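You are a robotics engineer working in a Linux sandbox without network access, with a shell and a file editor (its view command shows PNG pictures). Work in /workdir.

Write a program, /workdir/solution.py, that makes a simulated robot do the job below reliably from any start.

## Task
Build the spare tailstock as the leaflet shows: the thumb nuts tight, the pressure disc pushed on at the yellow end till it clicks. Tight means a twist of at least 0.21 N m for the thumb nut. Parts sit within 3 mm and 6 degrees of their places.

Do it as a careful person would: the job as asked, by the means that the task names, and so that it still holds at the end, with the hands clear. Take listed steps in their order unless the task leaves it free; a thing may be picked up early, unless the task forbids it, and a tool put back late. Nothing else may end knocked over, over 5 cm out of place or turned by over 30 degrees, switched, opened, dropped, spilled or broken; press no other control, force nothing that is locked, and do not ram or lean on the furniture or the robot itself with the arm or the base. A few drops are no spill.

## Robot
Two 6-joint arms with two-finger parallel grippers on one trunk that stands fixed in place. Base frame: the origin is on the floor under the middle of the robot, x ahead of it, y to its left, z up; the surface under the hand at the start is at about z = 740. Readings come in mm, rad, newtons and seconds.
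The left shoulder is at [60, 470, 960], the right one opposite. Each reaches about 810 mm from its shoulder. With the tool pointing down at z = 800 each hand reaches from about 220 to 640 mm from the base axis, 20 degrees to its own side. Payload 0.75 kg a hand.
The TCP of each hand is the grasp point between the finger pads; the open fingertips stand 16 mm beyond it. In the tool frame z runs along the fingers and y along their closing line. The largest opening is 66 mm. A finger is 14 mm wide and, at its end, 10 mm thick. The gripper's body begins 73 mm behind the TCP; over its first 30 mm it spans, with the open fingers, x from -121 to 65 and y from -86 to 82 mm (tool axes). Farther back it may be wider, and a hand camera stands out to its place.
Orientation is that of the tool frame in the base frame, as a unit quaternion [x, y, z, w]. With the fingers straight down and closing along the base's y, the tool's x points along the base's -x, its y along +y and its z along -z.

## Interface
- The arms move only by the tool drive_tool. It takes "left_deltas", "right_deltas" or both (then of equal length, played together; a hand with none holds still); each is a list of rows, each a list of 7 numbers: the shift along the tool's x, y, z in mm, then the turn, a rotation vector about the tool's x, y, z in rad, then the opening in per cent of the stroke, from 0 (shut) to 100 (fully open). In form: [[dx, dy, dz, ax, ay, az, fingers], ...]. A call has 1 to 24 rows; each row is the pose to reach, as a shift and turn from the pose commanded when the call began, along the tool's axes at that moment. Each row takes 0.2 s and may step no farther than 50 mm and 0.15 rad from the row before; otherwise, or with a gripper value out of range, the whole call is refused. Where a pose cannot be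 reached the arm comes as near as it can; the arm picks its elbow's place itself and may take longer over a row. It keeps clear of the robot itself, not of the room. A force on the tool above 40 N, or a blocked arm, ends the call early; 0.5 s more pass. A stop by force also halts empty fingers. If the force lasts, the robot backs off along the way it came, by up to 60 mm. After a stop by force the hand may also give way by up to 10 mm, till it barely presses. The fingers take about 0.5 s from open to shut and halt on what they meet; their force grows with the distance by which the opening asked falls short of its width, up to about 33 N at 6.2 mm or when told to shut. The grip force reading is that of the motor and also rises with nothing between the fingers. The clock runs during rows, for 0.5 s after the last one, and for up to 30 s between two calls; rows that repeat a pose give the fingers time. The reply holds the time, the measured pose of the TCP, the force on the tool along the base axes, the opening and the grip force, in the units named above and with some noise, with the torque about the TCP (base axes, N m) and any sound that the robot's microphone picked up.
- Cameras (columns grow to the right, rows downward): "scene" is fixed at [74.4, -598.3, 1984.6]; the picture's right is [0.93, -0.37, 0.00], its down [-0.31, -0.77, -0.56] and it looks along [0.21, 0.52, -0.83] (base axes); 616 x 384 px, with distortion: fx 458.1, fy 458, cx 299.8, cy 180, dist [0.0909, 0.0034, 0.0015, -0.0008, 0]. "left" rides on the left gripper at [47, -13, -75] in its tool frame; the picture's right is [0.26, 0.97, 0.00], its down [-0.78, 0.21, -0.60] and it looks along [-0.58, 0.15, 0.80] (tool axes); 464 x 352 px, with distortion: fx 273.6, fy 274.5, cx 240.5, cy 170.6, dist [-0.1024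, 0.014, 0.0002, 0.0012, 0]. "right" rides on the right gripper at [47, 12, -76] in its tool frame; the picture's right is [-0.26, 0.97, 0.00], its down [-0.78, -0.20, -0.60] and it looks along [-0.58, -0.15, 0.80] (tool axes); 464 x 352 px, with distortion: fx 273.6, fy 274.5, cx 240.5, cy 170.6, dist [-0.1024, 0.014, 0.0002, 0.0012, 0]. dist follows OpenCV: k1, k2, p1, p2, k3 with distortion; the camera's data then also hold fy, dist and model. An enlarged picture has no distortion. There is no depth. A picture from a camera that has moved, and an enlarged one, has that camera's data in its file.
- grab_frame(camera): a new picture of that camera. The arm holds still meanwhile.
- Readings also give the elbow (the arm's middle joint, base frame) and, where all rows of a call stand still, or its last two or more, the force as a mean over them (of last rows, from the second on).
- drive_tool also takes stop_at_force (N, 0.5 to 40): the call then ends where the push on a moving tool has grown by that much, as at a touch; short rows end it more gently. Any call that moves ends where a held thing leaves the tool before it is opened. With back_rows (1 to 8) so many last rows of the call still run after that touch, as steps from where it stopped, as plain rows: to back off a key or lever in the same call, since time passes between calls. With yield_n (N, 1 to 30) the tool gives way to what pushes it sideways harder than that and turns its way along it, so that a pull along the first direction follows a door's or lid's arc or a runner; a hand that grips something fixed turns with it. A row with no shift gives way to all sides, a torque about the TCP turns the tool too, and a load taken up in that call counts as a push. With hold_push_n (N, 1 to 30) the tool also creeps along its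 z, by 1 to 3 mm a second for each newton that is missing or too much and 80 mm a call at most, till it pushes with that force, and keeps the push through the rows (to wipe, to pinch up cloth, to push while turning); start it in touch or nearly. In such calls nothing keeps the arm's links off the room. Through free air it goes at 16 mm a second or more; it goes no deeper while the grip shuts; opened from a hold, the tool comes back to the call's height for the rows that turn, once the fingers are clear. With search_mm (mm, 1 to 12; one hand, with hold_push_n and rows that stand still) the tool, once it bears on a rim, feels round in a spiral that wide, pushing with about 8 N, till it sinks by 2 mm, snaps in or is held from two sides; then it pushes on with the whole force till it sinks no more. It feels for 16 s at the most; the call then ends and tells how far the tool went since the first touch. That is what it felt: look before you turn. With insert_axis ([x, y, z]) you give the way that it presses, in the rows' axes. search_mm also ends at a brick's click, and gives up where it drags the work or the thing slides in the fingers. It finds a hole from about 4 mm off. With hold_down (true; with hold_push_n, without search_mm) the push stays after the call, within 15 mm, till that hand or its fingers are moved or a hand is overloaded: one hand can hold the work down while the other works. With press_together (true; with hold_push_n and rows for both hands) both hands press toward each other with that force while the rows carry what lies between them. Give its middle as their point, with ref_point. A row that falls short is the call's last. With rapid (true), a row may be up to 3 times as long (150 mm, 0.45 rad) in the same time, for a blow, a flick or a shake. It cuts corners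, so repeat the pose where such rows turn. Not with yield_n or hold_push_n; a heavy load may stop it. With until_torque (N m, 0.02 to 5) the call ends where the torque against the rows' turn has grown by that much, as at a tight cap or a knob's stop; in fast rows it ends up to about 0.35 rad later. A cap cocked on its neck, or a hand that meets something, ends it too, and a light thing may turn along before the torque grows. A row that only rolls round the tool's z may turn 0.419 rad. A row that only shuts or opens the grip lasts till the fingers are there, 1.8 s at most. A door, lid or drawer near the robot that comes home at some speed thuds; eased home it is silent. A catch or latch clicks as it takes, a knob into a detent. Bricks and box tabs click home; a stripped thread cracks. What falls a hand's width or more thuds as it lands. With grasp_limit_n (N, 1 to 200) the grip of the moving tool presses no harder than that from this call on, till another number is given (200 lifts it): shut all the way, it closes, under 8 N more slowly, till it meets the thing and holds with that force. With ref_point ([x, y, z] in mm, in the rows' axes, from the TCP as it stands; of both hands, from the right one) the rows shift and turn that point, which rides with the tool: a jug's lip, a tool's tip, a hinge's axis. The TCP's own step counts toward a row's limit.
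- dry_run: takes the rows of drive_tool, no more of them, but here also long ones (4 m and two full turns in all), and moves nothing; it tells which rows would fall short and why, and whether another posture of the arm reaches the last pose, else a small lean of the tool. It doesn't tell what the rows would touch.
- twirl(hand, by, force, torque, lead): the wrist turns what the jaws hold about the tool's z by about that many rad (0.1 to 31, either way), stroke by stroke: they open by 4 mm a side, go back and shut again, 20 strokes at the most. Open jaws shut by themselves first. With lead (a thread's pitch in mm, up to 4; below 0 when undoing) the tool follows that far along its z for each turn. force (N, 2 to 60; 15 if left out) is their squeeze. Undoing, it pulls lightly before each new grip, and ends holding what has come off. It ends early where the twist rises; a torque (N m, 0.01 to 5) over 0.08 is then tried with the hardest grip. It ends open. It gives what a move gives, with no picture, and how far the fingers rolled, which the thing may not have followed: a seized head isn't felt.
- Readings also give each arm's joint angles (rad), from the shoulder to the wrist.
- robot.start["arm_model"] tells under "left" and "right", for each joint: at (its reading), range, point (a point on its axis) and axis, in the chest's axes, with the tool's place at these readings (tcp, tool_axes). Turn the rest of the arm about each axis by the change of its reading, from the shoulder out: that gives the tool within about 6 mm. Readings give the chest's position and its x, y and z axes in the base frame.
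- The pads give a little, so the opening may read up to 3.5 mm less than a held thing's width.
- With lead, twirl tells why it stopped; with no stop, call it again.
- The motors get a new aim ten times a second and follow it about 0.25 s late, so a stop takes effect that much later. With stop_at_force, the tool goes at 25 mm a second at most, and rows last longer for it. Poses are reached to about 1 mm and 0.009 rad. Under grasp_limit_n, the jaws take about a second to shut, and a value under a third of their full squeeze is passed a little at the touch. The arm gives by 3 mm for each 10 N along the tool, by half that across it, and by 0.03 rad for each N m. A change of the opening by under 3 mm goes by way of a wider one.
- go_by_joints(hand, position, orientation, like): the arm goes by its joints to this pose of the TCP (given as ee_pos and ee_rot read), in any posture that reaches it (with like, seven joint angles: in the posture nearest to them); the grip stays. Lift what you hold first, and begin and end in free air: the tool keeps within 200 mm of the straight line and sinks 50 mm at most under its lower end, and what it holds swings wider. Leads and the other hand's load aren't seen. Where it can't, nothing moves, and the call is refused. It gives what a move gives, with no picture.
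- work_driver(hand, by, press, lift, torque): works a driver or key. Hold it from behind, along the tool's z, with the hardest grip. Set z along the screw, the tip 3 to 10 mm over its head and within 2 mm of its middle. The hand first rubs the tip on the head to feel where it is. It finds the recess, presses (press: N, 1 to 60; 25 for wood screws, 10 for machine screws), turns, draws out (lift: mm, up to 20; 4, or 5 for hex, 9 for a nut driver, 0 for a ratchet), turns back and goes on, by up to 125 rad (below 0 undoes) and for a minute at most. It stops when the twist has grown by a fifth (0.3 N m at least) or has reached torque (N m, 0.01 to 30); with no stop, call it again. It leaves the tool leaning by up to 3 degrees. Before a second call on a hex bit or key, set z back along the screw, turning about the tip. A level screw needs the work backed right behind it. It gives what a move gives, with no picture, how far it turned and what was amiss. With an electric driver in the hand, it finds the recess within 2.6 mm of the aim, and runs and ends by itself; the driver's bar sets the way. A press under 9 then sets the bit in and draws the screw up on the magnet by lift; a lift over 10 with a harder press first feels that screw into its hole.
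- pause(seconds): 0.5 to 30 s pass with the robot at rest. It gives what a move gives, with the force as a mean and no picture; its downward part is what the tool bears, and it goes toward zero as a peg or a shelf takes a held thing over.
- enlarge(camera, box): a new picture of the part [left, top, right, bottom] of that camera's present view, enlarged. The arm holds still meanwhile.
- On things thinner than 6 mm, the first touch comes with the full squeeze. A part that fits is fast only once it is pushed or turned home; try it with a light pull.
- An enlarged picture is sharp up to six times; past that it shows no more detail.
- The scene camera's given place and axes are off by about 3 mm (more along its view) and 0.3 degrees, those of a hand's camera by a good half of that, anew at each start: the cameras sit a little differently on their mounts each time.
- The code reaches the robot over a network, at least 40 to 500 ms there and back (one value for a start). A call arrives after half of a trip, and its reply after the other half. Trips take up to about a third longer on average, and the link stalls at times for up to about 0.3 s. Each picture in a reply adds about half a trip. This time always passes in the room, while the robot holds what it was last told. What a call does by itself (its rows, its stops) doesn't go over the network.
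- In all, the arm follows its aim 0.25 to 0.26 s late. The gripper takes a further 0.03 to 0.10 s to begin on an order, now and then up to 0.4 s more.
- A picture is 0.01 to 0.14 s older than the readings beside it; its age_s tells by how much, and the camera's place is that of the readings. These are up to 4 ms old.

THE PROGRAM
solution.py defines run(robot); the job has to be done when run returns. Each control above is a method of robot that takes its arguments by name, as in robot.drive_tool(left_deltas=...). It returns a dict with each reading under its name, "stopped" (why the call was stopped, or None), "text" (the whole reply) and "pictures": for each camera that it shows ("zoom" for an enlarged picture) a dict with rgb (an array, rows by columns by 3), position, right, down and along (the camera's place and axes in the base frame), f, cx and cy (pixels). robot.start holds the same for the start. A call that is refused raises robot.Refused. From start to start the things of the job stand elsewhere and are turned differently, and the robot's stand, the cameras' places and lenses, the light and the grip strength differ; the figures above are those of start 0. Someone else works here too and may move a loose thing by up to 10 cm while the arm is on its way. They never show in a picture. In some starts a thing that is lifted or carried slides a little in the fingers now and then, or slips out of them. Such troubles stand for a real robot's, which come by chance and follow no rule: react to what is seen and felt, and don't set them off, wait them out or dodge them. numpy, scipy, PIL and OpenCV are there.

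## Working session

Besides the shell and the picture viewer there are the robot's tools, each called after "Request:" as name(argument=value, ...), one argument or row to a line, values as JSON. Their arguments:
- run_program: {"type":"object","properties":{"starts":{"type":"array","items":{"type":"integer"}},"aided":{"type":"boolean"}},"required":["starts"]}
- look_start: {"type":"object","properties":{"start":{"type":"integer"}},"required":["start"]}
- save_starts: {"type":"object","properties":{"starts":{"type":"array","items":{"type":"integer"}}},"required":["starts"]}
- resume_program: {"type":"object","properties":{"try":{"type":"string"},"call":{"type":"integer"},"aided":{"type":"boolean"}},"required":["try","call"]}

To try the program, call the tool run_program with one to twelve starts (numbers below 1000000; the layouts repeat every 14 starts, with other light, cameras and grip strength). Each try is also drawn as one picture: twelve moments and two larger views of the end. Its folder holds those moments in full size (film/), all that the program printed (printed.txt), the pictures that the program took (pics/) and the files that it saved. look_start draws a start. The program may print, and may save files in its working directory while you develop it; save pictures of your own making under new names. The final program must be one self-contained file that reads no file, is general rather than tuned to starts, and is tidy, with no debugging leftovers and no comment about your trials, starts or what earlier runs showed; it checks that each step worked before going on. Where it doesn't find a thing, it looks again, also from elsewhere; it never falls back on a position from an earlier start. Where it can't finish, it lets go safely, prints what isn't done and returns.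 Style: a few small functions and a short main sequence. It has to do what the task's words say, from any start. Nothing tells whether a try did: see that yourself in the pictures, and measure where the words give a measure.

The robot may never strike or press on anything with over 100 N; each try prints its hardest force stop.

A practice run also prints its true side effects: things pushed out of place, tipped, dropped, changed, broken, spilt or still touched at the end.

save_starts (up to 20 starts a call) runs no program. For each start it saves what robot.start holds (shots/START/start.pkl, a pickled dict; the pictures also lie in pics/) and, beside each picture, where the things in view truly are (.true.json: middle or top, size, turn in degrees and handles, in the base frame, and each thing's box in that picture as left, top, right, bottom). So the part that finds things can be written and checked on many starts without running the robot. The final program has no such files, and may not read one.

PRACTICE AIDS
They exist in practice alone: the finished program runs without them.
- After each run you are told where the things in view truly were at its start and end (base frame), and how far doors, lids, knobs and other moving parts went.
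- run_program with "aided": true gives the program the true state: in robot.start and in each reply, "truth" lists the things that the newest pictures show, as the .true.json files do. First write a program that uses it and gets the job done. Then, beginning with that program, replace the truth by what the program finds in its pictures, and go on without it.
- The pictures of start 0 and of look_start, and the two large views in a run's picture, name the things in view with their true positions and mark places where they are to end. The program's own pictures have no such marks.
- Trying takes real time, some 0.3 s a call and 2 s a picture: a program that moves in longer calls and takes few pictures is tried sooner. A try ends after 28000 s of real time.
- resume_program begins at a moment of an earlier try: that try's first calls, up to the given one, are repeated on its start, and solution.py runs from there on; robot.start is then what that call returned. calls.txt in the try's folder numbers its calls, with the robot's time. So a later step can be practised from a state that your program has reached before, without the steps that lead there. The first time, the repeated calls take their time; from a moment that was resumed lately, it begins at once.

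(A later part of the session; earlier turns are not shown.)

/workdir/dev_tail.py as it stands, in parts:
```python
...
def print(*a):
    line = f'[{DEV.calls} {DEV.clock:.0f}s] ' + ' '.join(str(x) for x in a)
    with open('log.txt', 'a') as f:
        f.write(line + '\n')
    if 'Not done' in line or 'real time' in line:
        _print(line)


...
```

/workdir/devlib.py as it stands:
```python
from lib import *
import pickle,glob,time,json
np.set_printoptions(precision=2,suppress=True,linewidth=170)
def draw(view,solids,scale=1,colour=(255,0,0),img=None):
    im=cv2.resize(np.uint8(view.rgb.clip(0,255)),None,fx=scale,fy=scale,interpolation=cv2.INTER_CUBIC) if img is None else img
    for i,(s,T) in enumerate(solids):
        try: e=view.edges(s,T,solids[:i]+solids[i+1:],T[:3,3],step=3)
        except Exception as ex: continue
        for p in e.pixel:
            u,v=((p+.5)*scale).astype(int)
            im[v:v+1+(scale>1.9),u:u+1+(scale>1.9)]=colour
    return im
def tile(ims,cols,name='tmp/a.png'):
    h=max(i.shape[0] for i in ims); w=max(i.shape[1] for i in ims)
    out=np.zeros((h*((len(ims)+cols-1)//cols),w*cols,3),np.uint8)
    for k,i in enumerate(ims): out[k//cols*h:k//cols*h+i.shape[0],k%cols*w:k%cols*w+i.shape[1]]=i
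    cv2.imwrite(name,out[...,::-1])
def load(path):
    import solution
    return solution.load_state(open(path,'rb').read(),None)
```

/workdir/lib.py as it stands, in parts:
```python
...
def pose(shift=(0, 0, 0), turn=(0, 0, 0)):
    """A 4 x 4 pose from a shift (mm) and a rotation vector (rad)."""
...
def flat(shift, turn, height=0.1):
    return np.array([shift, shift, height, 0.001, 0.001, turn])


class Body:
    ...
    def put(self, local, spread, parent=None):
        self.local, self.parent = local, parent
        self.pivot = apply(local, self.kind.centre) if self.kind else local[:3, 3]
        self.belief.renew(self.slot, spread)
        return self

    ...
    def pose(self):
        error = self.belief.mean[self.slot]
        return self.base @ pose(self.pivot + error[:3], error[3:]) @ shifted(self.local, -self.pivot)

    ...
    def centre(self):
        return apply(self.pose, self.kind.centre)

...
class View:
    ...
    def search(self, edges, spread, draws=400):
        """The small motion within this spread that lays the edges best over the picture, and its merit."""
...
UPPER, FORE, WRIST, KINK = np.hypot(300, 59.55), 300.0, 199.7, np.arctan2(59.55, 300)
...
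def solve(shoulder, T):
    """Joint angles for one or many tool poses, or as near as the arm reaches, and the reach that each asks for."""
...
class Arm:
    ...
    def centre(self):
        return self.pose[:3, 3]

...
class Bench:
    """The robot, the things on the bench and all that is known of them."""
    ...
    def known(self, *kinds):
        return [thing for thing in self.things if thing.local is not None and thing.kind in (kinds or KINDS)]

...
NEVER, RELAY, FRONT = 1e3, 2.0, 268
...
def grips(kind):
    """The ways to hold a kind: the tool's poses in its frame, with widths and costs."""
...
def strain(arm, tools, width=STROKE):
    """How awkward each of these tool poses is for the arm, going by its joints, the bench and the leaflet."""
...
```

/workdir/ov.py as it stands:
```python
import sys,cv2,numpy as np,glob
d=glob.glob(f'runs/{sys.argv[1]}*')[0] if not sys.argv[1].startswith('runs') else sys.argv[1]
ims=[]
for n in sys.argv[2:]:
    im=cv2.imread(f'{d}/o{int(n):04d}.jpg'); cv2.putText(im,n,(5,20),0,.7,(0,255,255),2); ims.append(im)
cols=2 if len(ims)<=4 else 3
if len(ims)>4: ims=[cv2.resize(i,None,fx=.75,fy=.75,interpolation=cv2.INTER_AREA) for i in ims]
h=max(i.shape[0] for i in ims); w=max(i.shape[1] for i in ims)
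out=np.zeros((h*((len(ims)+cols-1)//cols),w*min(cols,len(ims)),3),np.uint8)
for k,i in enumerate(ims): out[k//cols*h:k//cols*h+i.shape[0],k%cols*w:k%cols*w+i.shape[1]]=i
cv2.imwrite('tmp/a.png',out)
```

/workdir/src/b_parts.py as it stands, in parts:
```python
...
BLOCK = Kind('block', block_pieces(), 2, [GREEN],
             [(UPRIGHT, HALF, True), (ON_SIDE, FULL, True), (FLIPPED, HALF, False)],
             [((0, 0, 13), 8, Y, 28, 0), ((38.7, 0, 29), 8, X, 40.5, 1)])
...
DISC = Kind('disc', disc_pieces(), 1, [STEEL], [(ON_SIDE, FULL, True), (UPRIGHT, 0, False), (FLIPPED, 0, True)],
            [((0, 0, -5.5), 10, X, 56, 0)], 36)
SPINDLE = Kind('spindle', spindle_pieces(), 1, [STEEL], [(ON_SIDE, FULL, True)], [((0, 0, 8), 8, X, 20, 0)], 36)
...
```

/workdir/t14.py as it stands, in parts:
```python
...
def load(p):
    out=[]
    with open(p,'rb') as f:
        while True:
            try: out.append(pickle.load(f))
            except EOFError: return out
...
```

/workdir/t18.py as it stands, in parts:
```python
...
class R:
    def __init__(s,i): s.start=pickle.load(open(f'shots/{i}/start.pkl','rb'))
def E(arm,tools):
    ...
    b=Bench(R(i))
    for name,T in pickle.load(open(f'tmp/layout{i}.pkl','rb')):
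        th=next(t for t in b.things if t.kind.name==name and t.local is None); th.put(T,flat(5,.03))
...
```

```bash
cd /workdir; ls runs/022_start1/o*; python3 ov.py 022_start1 56 58 64 67; cp tmp/a.png tmp/b.png;  python3 ov.py 022_start0 130 136 142 145
```

```text
runs/022_start1/o0017.jpg
runs/022_start1/o0019.jpg
runs/022_start1/o0021.jpg
runs/022_start1/o0026.jpg
runs/022_start1/o0028.jpg
runs/022_start1/o0030.jpg
runs/022_start1/o0032.jpg
runs/022_start1/o0034.jpg
runs/022_start1/o0041.jpg
runs/022_start1/o0044.jpg
runs/022_start1/o0052.jpg
runs/022_start1/o0056.jpg
runs/022_start1/o0058.jpg
runs/022_start1/o0064.jpg
runs/022_start1/o0067.jpg
runs/022_start1/o0075.jpg
runs/022_start1/o0085.jpg
```

View /workdir/tmp/b.png

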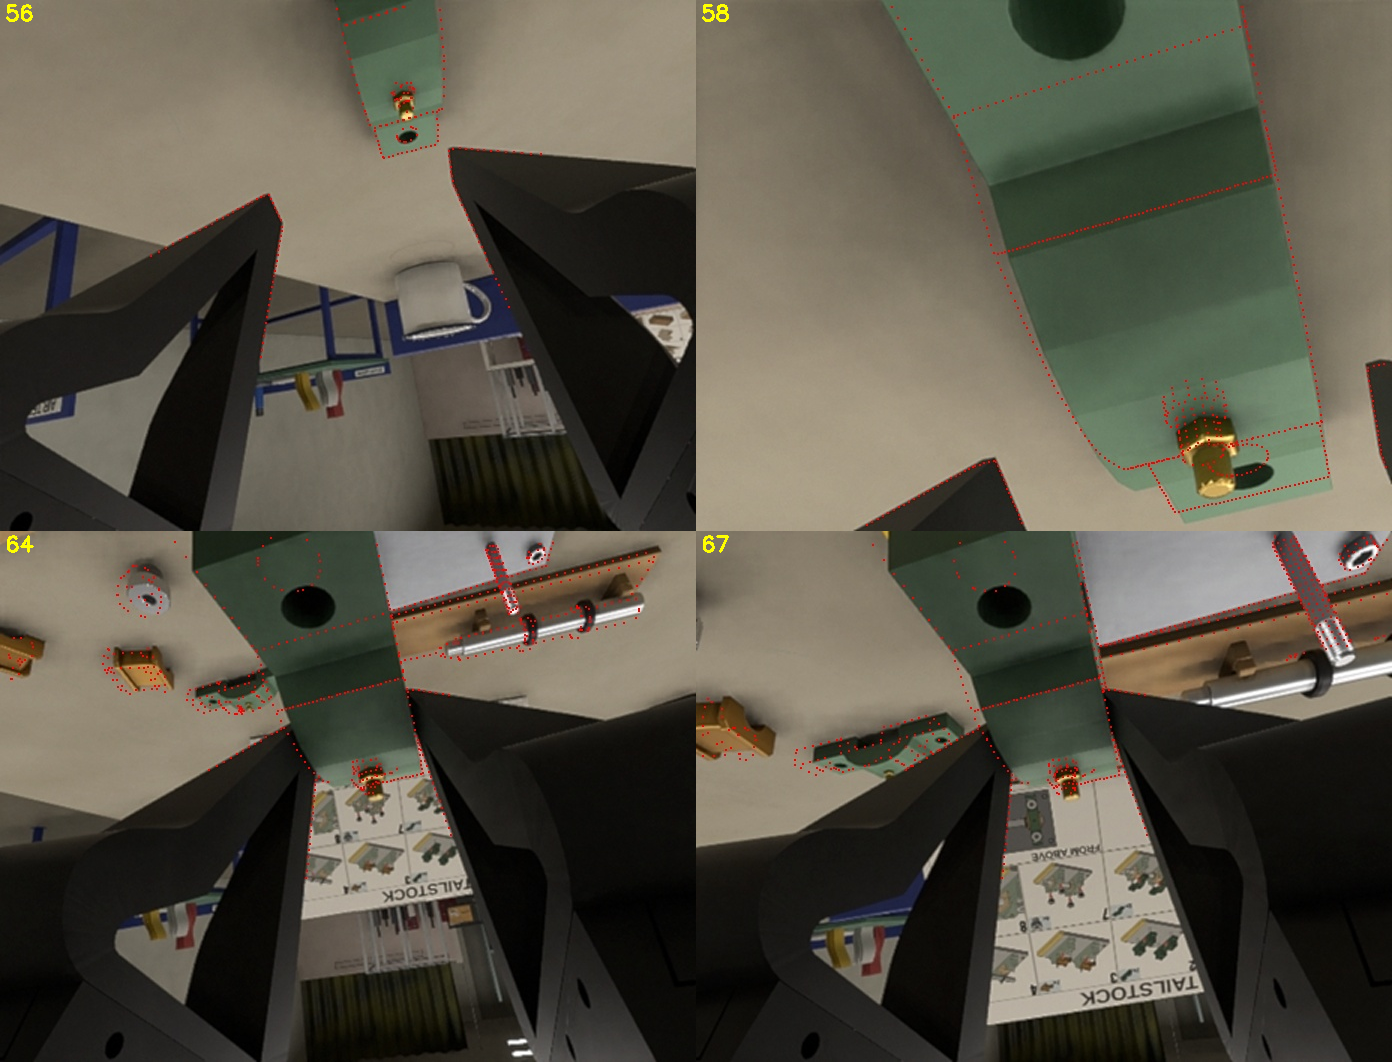

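View /workdir/tmp/a.png

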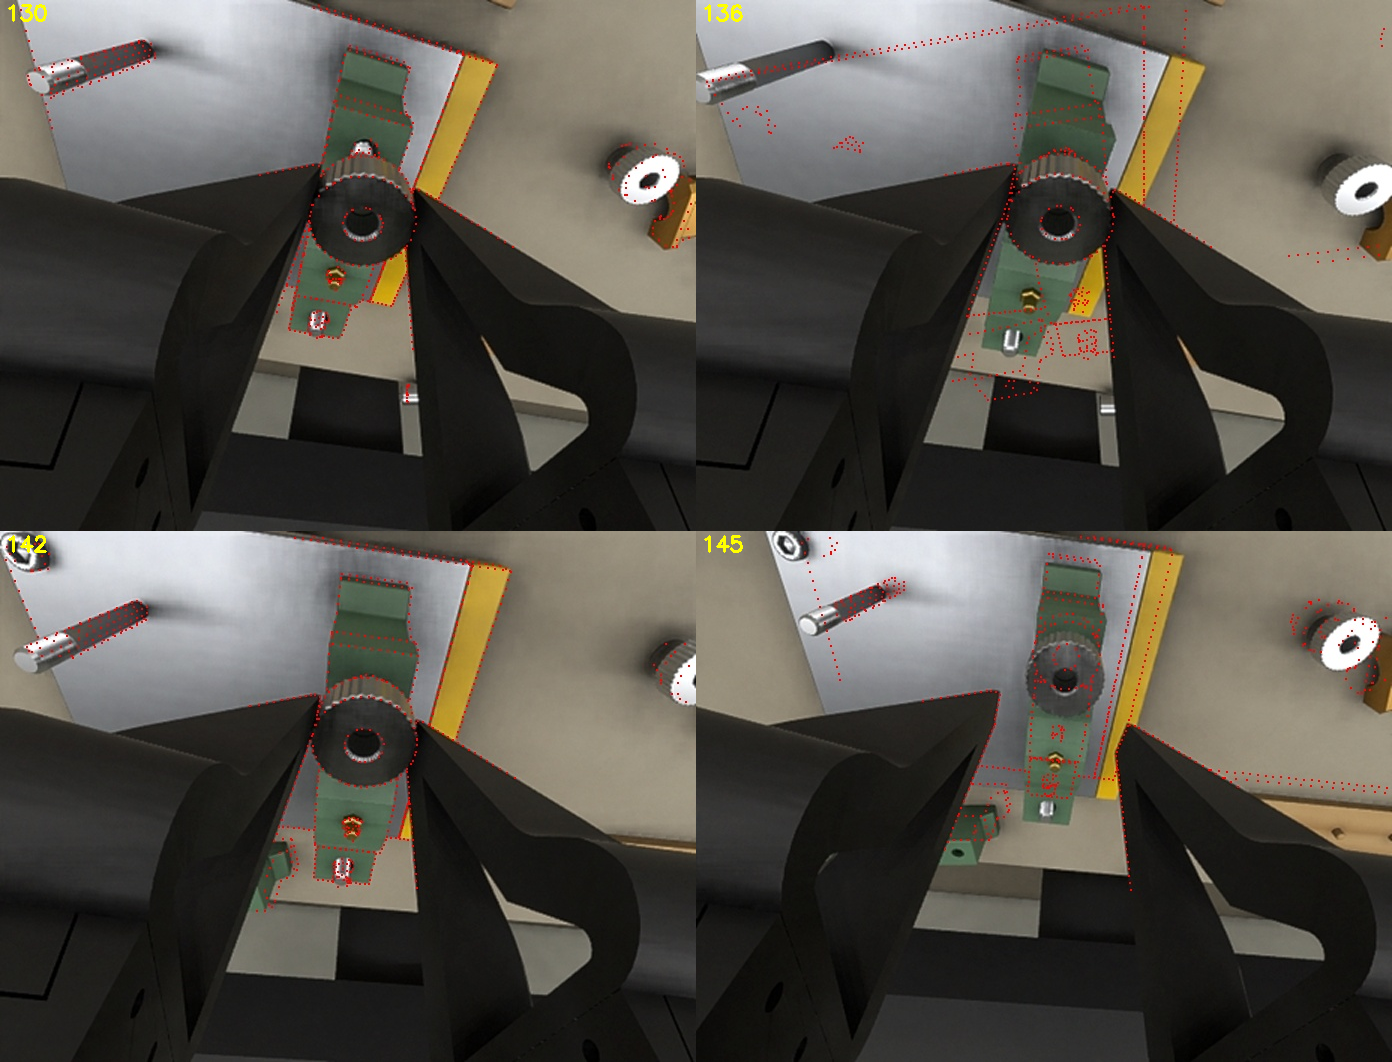

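```bash
cd /workdir; python3 - <<'E'
import glob,re,collections,numpy as np
d=collections.defaultdict(list)
for f in glob.glob('runs/01[78]*/log.txt')+glob.glob('runs/02*/log.txt'):
    for l in open(f):
        m=re.search(r'fit (\S+( \S+)?) (\d\.\d\d)/(\d+)',l)
        if m and int(m[4])>25: d[m[1]].append(float(m[3]))
for k,v in sorted(d.items()): print(k,len(v),np.percentile(v,[0,5,15,50,85]).round(2))
E
head -c 1500 runs/022_start0/calls.txt; grep -n twirl runs/022_start0/calls.txt | cut -c1-300
```

```text
block 56 [0.59 0.69 0.72 0.78 0.82]
block* 20 [0.62 0.66 0.68 0.76 0.78]
cap 33 [0.2  0.45 0.54 0.63 0.66]
cap* 17 [0.45 0.5  0.52 0.61 0.71]
left 30 [0.81 0.82 0.84 0.86 0.87]
nut 24 [0.04 0.56 0.65 0.74 0.82]
nut board 4 [0.77 0.77 0.77 0.8  0.82]
nut* 10 [0.53 0.55 0.6  0.68 0.73]
plate 184 [0.66 0.76 0.78 0.82 0.85]
right 30 [0.82 0.82 0.83 0.84 0.87]
shell 50 [0.59 0.62 0.69 0.75 0.81]
shell* 27 [0.66 0.68 0.73 0.77 0.79]
spindle 21 [0.57 0.57 0.6  0.67 0.71]
spindle rest 11 [0.59 0.6  0.62 0.67 0.76]
spindle* 6 [0.39 0.43 0.51 0.64 0.67]
1 0.9 s go_by_joints
2 6.0 s drive_tool
3 6.9 s go_by_joints
4 12.4 s drive_tool
5 15.2 s drive_tool
6 15.3 s enlarge
7 16.0 s enlarge
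8 16.1 s enlarge
9 16.3 s enlarge
10 16.4 s enlarge
11 16.6 s enlarge
12 16.7 s enlarge
13 16.9 s enlarge
14 39.1 s drive_tool
15 41.9 s drive_tool
16 42.0 s enlarge
17 45.8 s drive_tool
18 45.9 s enlarge
19 51.2 s drive_tool
20 51.3 s enlarge
21 57.3 s drive_tool
22 60.5 s drive_tool
23 65.7 s drive_tool
24 65.8 s enlarge
25 69.4 s drive_tool
26 69.5 s enlarge
27 74.9 s drive_tool
28 75.0 s enlarge
29 79.2 s drive_tool
30 79.3 s enlarge
31 83.3 s drive_tool
32 83.4 s enlarge
33 85.2 s drive_tool
34 86.8 s drive_tool
35 88.2 s drive_tool
36 90.0 s drive_tool
37 95.5 s drive_tool
38 95.6 s enlarge
39 97.7 s drive_tool
40 99.3 s drive_tool
41 99.4 s enlarge
42 101.3 s drive_tool
43 103.1 s drive_tool
44 104.7 s drive_tool
45 107.7 s drive_tool
46 109.1 s drive_tool
47 110.9 s drive_tool
48 111.0 s enlarge
49 118.4 s drive_tool
50 120.3 s drive_tool
51 125.8 s drive_tool
52 127.4 s drive_tool
53 127.5 s enlarge
54 131.1 s drive_tool
55 131.2 s enlarge
56 133.0 s drive_tool
57 134.7 s drive_tool
58 136.1 s drive_tool
59 138.1 s drive_tool
60 143.5 s drive_tool
61 145.9 s drive_tool
62 146.1 s enlarge
63 148.0 s drive_tool
64 149.6 s drive_tool
65 151.1 s drive_tool
66 152.9 s drive_tool
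67 159.6 s drive_tool
68 163.0 s drive_tool
69 168.5 s drive_tool
70 170.1 s drive_tool
71 170.2 s enlarge
72 174.3 s drive_tool
73 174.4 s enlarge
74 176.3 s driv137:137 399.6 s twirl
139:139 446.4 s twirl
141:141 473.8 s twirl
189:189 639.8 s twirl
191:191 711.2 s twirl
193:193 748.8 s twirl
```

```bash
cd /workdir; grep -h "TEXT\|STOPPED\|REFUSED" runs/01[5-9]*/log.txt runs/02*/log.txt | sed 's/^\[[^]]*\] //' | cut -c1-330 | sed 's/[0-9.]\+ mm and [0-9.]\+ rad/../g' | sort | uniq -c | sort -rn | head -24; python3 - <<'E'
import pickle
s=pickle.load(open('/workdir/shots/0/start.pkl','rb'))
print(s.keys()); print(s['text'][:1500] if 'text' in s else '')
E
```

```text
     37 TEXT drive_tool ['stops so far: 1, the hardest at 40 N']
     25 TEXT drive_tool ['stops so far: 2, the hardest at 40 N']
     23 TEXT drive_tool ['stops so far: 6, the hardest at 40 N']
     17 TEXT drive_tool ['stops so far: 5, the hardest at 40 N']
     17 TEXT drive_tool ['left hand out of reach, approached as far as the arm can: row 1 (row 1: joint 2, 5 at its end (1 is at the shoulder); short by ..)', 'stops so far: 1, the hardest at 40 N']
     12 STOPPED drive_tool stopped in row 4 (left hand): the force on the tool passed its limit at 40 N (the readings are from after the stop); the commanded pose is now the measured one
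      9 STOPPED drive_tool stopped in row 3 (left hand): the force on the tool passed its limit at 40 N (the readings are from after the stop); the commanded pose is now the measured one
      8 STOPPED drive_tool stopped in row 4 (right hand): the force on the tool passed its limit at 40 N (the readings are from after the stop); the commanded pose is now the measured one
      6 TEXT drive_tool ['stops so far: 3, the hardest at 40 N']
      6 STOPPED drive_tool stopped in row 5 (right hand): the force on the tool passed its limit at 40 N (the readings are from after the stop); the commanded pose is now the measured one
      4 TEXT drive_tool ['stops so far: 9, the hardest at 40 N']
      4 TEXT drive_tool ['stops so far: 8, the hardest at 40 N']
      4 TEXT drive_tool ['stops so far: 7, the hardest at 40 N']
      4 TEXT drive_tool ['stops so far: 4, the hardest at 40 N']
      4 TEXT drive_tool ['left hand out of reach, approached as far as the arm can: row 2 (row 2: joint 2, 5 at its end (1 is at the shoulder); short by ..)', 'stops so far: 1, the hardest at 40 N']
      4 STOPPED twirl the arm has no room for the strokes
      4 STOPPED drive_tool stopped in row 3 (right hand): the force on the tool passed its limit at 40 N (the readings are from after the stop); the commanded pose is now the measured one
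      3 TEXT go_by_joints ['stops so far: 9, the hardest at 40 N']
      3 TEXT go_by_joints ['stops so far: 8, the hardest at 40 N']
      3 TEXT go_by_joints ['stops so far: 6, the hardest at 40 N']
      3 TEXT go_by_joints ['stops so far: 3, the hardest at 40 N']
      3 TEXT drive_tool ['stops so far: 8, the hardest at 40 N', 'stopped in row 3 (left hand): the force on the tool passed its limit at 40 N (the readings are from after the stop); the commanded pose is now the measured one']
      3 TEXT drive_tool ['stops so far: 1, the hardest at 40 N', 'stopped in row 4 (left hand): the force on the tool passed its limit at 40 N (the readings are from after the stop); the commanded pose is now the measured one']
      3 STOPPED drive_tool stopped in row 6 (right hand): the force on the tool passed its limit at 40 N (the readings are from after the stop); the commanded pose is now the measured one
dict_keys(['stopped', 'text', 'clock', 'left_ee_pos', 'left_ee_rot', 'left_wrist_force', 'left_moment', 'left_gripper_width', 'left_finger_force', 'left_joint angles', 'left_elbow', 'right_ee_pos', 'right_ee_rot', 'right_wrist_force', 'right_moment', 'right_gripper_width', 'right_finger_force', 'right_joint angles', 'right_elbow', 'chest position', 'chest axes', 'pictures'])
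clock: 0.0
left_ee_pos: [340.5, 243.2, 1052.4]
left_ee_rot: [0.001, 1.0, 0.003, -0.005]
left_wrist_force: [-1.2, 0.4, -0.6]
left_moment: [-0.04, 0.01, -0.01]
left_gripper_width: 65.9
left_finger_force: 0.0
left_joint angles: [0.679, 0.012, 0.0, 1.583, 0.0, 1.56, 0.677]
left_elbow: [109.9, 430.6, 1258.9]
right_ee_pos: [280.8, -73.5, 1055.6]
right_ee_rot: [-0.001, 1.0, -0.007, -0.003]
right_wrist_force: [0.8, 0.5, -0.5]
right_moment: [0.02, -0.03, 0.01]
right_gripper_width: 66.1
right_finger_force: 0.1
right_joint angles: [1.063, 0.351, 0.0, 1.105, 0.0, 1.7, 1.061]
right_elbow: [135.2, -328.4, 1223.1]
chest position: [-0.4, 0.3, 959.9]
chest axes: [[1.0, -0.0002, 0.0], [0.0002, 1.0, 0.0], [0.0, 0.0, 1.0]]
```

```bash
cd /workdir; grep -h "out of reach" runs/0*/log.txt runs/0*/printed.txt 2>/dev/null | sed 's/^\[[^]]*\] //' | sed 's/[0-9.]\+ mm and [0-9.]\+ rad/../g' | cut -c1-420 | sort | uniq -c | sort -rn | head -14; grep -h "joints allow" runs/0*/printed.txt runs/0*/log.txt | head -3 | cut -c1-400; grep -n "joints allow" -r --include=*.py . | head -3 | cut -c1-160
```

```text
     17 TEXT drive_tool ['left hand out of reach, approached as far as the arm can: row 1 (row 1: joint 2, 5 at its end (1 is at the shoulder); short by ..)', 'stops so far: 1, the hardest at 40 N']
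      4 TEXT drive_tool ['left hand out of reach, approached as far as the arm can: row 2 (row 2: joint 2, 5 at its end (1 is at the shoulder); short by ..)', 'stops so far: 1, the hardest at 40 N']
      2 TEXT drive_tool ['left hand out of reach, approached as far as the arm can: row 1 (row 1: joint 2, 5 at its end (1 is at the shoulder); short by ..)', 'the left forearm leant on something, up to 8 N', 'stops so far: 1, the hardest at 40 N']
      2 TEXT drive_tool ['left hand out of reach, approached as far as the arm can: row 1 (row 1: joint 2, 5 at its end (1 is at the shoulder); short by ..)', 'the left forearm leant on something, up to 7 N', 'stops so far: 1, the hardest at 40 N']
      2 TEXT drive_tool ['left hand out of reach, approached as far as the arm can: row 1 (row 1: joint 2, 5 at its end (1 is at the shoulder); short by ..)', 'the left forearm leant on something, up to 6 N', 'stops so far: 1, the hardest at 40 N']
      2 TEXT drive_tool ['left hand out of reach, approached as far as the arm can: row 1 (row 1: joint 2, 5 at its end (1 is at the shoulder); short by ..)', 'the left forearm leant on something, up to 5 N', 'stops so far: 1, the hardest at 40 N']
      2 TEXT drive_tool ['left hand out of reach, approached as far as the arm can: row 1 (row 1: joint 2, 5 at its end (1 is at the shoulder); short by ..)', 'the left forearm leant on something, up to 15 N', 'stops so far: 1, the hardest at 40 N']
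      1 TEXT drive_tool ['right hand out of reach, approached as far as the arm can: row 8 (row 8: joint 6 at its end (1 is at the shoulder); short by ..)', 'stops so far: 7, the hardest at 40 N']
      1 TEXT drive_tool ['right hand out of reach, approached as far as the arm can: row 4 (row 4: joint 6 at its end (1 is at the shoulder); short by ..)', 'stops so far: 8, the hardest at 40 N']
      1 TEXT drive_tool ['right hand out of reach, approached as far as the arm can: row 4 (row 4: joint 6 at its end (1 is at the shoulder); short by ..)', 'stops so far: 6, the hardest at 40 N', 'stopped in row 4 (right hand): the force on the tool passed its limit at 40 N (the readings are from after the stop); the commanded pose is now the measured one']
      1 TEXT drive_tool ['left hand out of reach, approached as far as the arm can: row 7 (row 7: joint 2 at its end (1 is at the shoulder); short by ..)']
      1 TEXT drive_tool ['left hand out of reach, approached as far as the arm can: row 6 (row 6: joint 2 at its end (1 is at the shoulder); short by ..)']
      1 TEXT drive_tool ['left hand out of reach, approached as far as the arm can: row 5 (row 5: joint 2, 5 at its end (1 is at the shoulder); short by ..)', 'the left forearm leant on something, up to 28 N', 'stops so far: 1, the hardest at 40 N']
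      1 TEXT drive_tool ['left hand out of reach, approached as far as the arm can: row 4 (row 4: joint 2, 5 at its end (1 is at the shoulder); short by ..)', 'the left forearm leant on something, up to 31 N', 'stops so far: 1, the hardest at 40 N']
dict_keys(['stopped', 'text', 'clock', 'left_ee_pos', 'left_ee_rot', 'left_wrist_force', 'left_moment', 'left_gripper_width', 'left_finger_force', 'left_joint angles', 'left_elbow', 'right_ee_pos', 'right_ee_rot', 'right_wrist_force', 'right_moment', 'right_gripper_width', 'right_finger_force', 'right_joint angles', 'right_elbow', "left joints allow a turn about the tool's z of", 'chest position',
left joints allow a turn about the tool's z of: [3.142, -2.793]
[1 1s] TEXT drive_tool ["left joints allow a turn about the tool's z of: [3.665, -2.269]"]
./solution.py:1378:            extra = [l for l in r.get('text', '').split('\n') if l and not l.startswith(('left_', 'right_', 'clock', 'chest', 'left joints al
./dev_tail.py:35:            extra = [l for l in r.get('text', '').split('\n') if l and not l.startswith(('left_', 'right_', 'clock', 'chest', 'left joints allo
./runs/015_start0/solution.py:1362:            extra = [l for l in r.get('text', '').split('\n') if l and not l.startswith(('left_', 'right_', 'clock', 'chest',
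```

```bash
cd /workdir; export OMP_NUM_THREADS=1 OPENBLAS_NUM_THREADS=1; cat > t19.py <<'E'
from devlib import *
class R:
    def __init__(s,i): s.start=pickle.load(open(f'shots/{i}/start.pkl','rb'))
def bur(q,mass):
    q=np.moveaxis(q,-1,0)
    elbow=UPPER*np.sin(q[1]+KINK); wrist=elbow+FORE*np.sin(q[1]+q[2])
    h=WRIST*(np.cos(q[4])*np.sin(q[1]+q[2])+np.sin(q[4])*np.cos(q[3])*np.cos(q[1]+q[2]))
    return .86*elbow+.84*wrist+(.37+mass)*(wrist+h)
for i in range(14):
    b=Bench(R(i))
    for name,T in pickle.load(open(f'tmp/layout{i}.pkl','rb')):
        th=next(t for t in b.things if t.kind.name==name and t.local is None); th.put(T,flat(5,.03))
    for kind,m in ((SPINDLE,.48),(DISC,.3),(BLOCK,.3)):
      for th in b.known(kind):
        rows=[]
        for arm in b.arms:
            for g in grips(kind):
                T=th.pose@kind.symmetries@g.pose
                c=strain(arm,T,g.width+10); q,reach=solve(arm.shoulder,T); t=bur(q,m)
                rows+=[(t[k],arm.side[0],np.degrees(np.arccos(-T[k,2,2])),q[k,2]-KINK,c[k],q[k,3],q[k,4]) for k in range(len(T)) if c[k]<NEVER]
        rows.sort()
        if rows and rows[0][0]>1130:
            print(i,kind.name,th.centre.round(),'axis',th.pose[:2,2].round(1),'plate',b.plate.centre[:2].round())
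            for minb in (0,.5,.7):
                r=[x for x in rows if x[3]>minb]
                if r: print('     tau %.0f %s lean %.0f bend %.2f cost %.1f q4 %.2f q5 %.2f'%r[0])
E
python3 t19.py
```

```text
2 spindle [575.  10. 773.] axis [0.1 1. ] plate [440.  -5.]
     tau 1260 l lean 57 bend 1.01 cost 2.5 q4 -1.65 q5 0.38
     tau 1260 l lean 57 bend 1.01 cost 2.5 q4 -1.65 q5 0.38
     tau 1260 l lean 57 bend 1.01 cost 2.5 q4 -1.65 q5 0.38
7 disc [627.  79. 777.] axis [0. 1.] plate [446. 204.]
     tau 1150 l lean 54 bend 0.96 cost 2.3 q4 -1.37 q5 0.35
     tau 1150 l lean 54 bend 0.96 cost 2.3 q4 -1.37 q5 0.35
     tau 1150 l lean 54 bend 0.96 cost 2.3 q4 -1.37 q5 0.35
9 spindle [606.  94. 773.] axis [-0.2  1. ] plate [447.   0.]
     tau 1191 l lean 58 bend 1.27 cost 3.5 q4 2.75 q5 0.27
     tau 1191 l lean 58 bend 1.27 cost 3.5 q4 2.75 q5 0.27
     tau 1191 l lean 58 bend 1.27 cost 3.5 q4 2.75 q5 0.27
9 disc [643. -62. 777.] axis [-0.2  1. ] plate [447.   0.]
     tau 1197 r lean 46 bend 0.72 cost 1.4 q4 0.60 q5 0.43
     tau 1197 r lean 46 bend 0.72 cost 1.4 q4 0.60 q5 0.43
     tau 1197 r lean 46 bend 0.72 cost 1.4 q4 0.60 q5 0.43
10 spindle [530.  26. 773.] axis [-0.  1.] plate [386.  -9.]
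     tau 1163 l lean 56 bend 1.34 cost 3.1 q4 2.59 q5 0.27
     tau 1163 l lean 56 bend 1.34 cost 3.1 q4 2.59 q5 0.27
     tau 1163 l lean 56 bend 1.34 cost 3.1 q4 2.59 q5 0.27
11 disc [591.  16. 777.] axis [0.1 1. ] plate [445.  83.]
     tau 1165 l lean 54 bend 0.91 cost 2.3 q4 -1.28 q5 0.32
     tau 1165 l lean 54 bend 0.91 cost 2.3 q4 -1.28 q5 0.32
     tau 1165 l lean 54 bend 0.91 cost 2.3 q4 -1.28 q5 0.32
12 disc [614.  32. 777.] axis [-0.  1.] plate [445. 145.]
     tau 1177 l lean 57 bend 0.87 cost 2.5 q4 -1.44 q5 0.35
     tau 1177 l lean 57 bend 0.87 cost 2.5 q4 -1.44 q5 0.35
     tau 1177 l lean 57 bend 0.87 cost 2.5 q4 -1.44 q5 0.35
```

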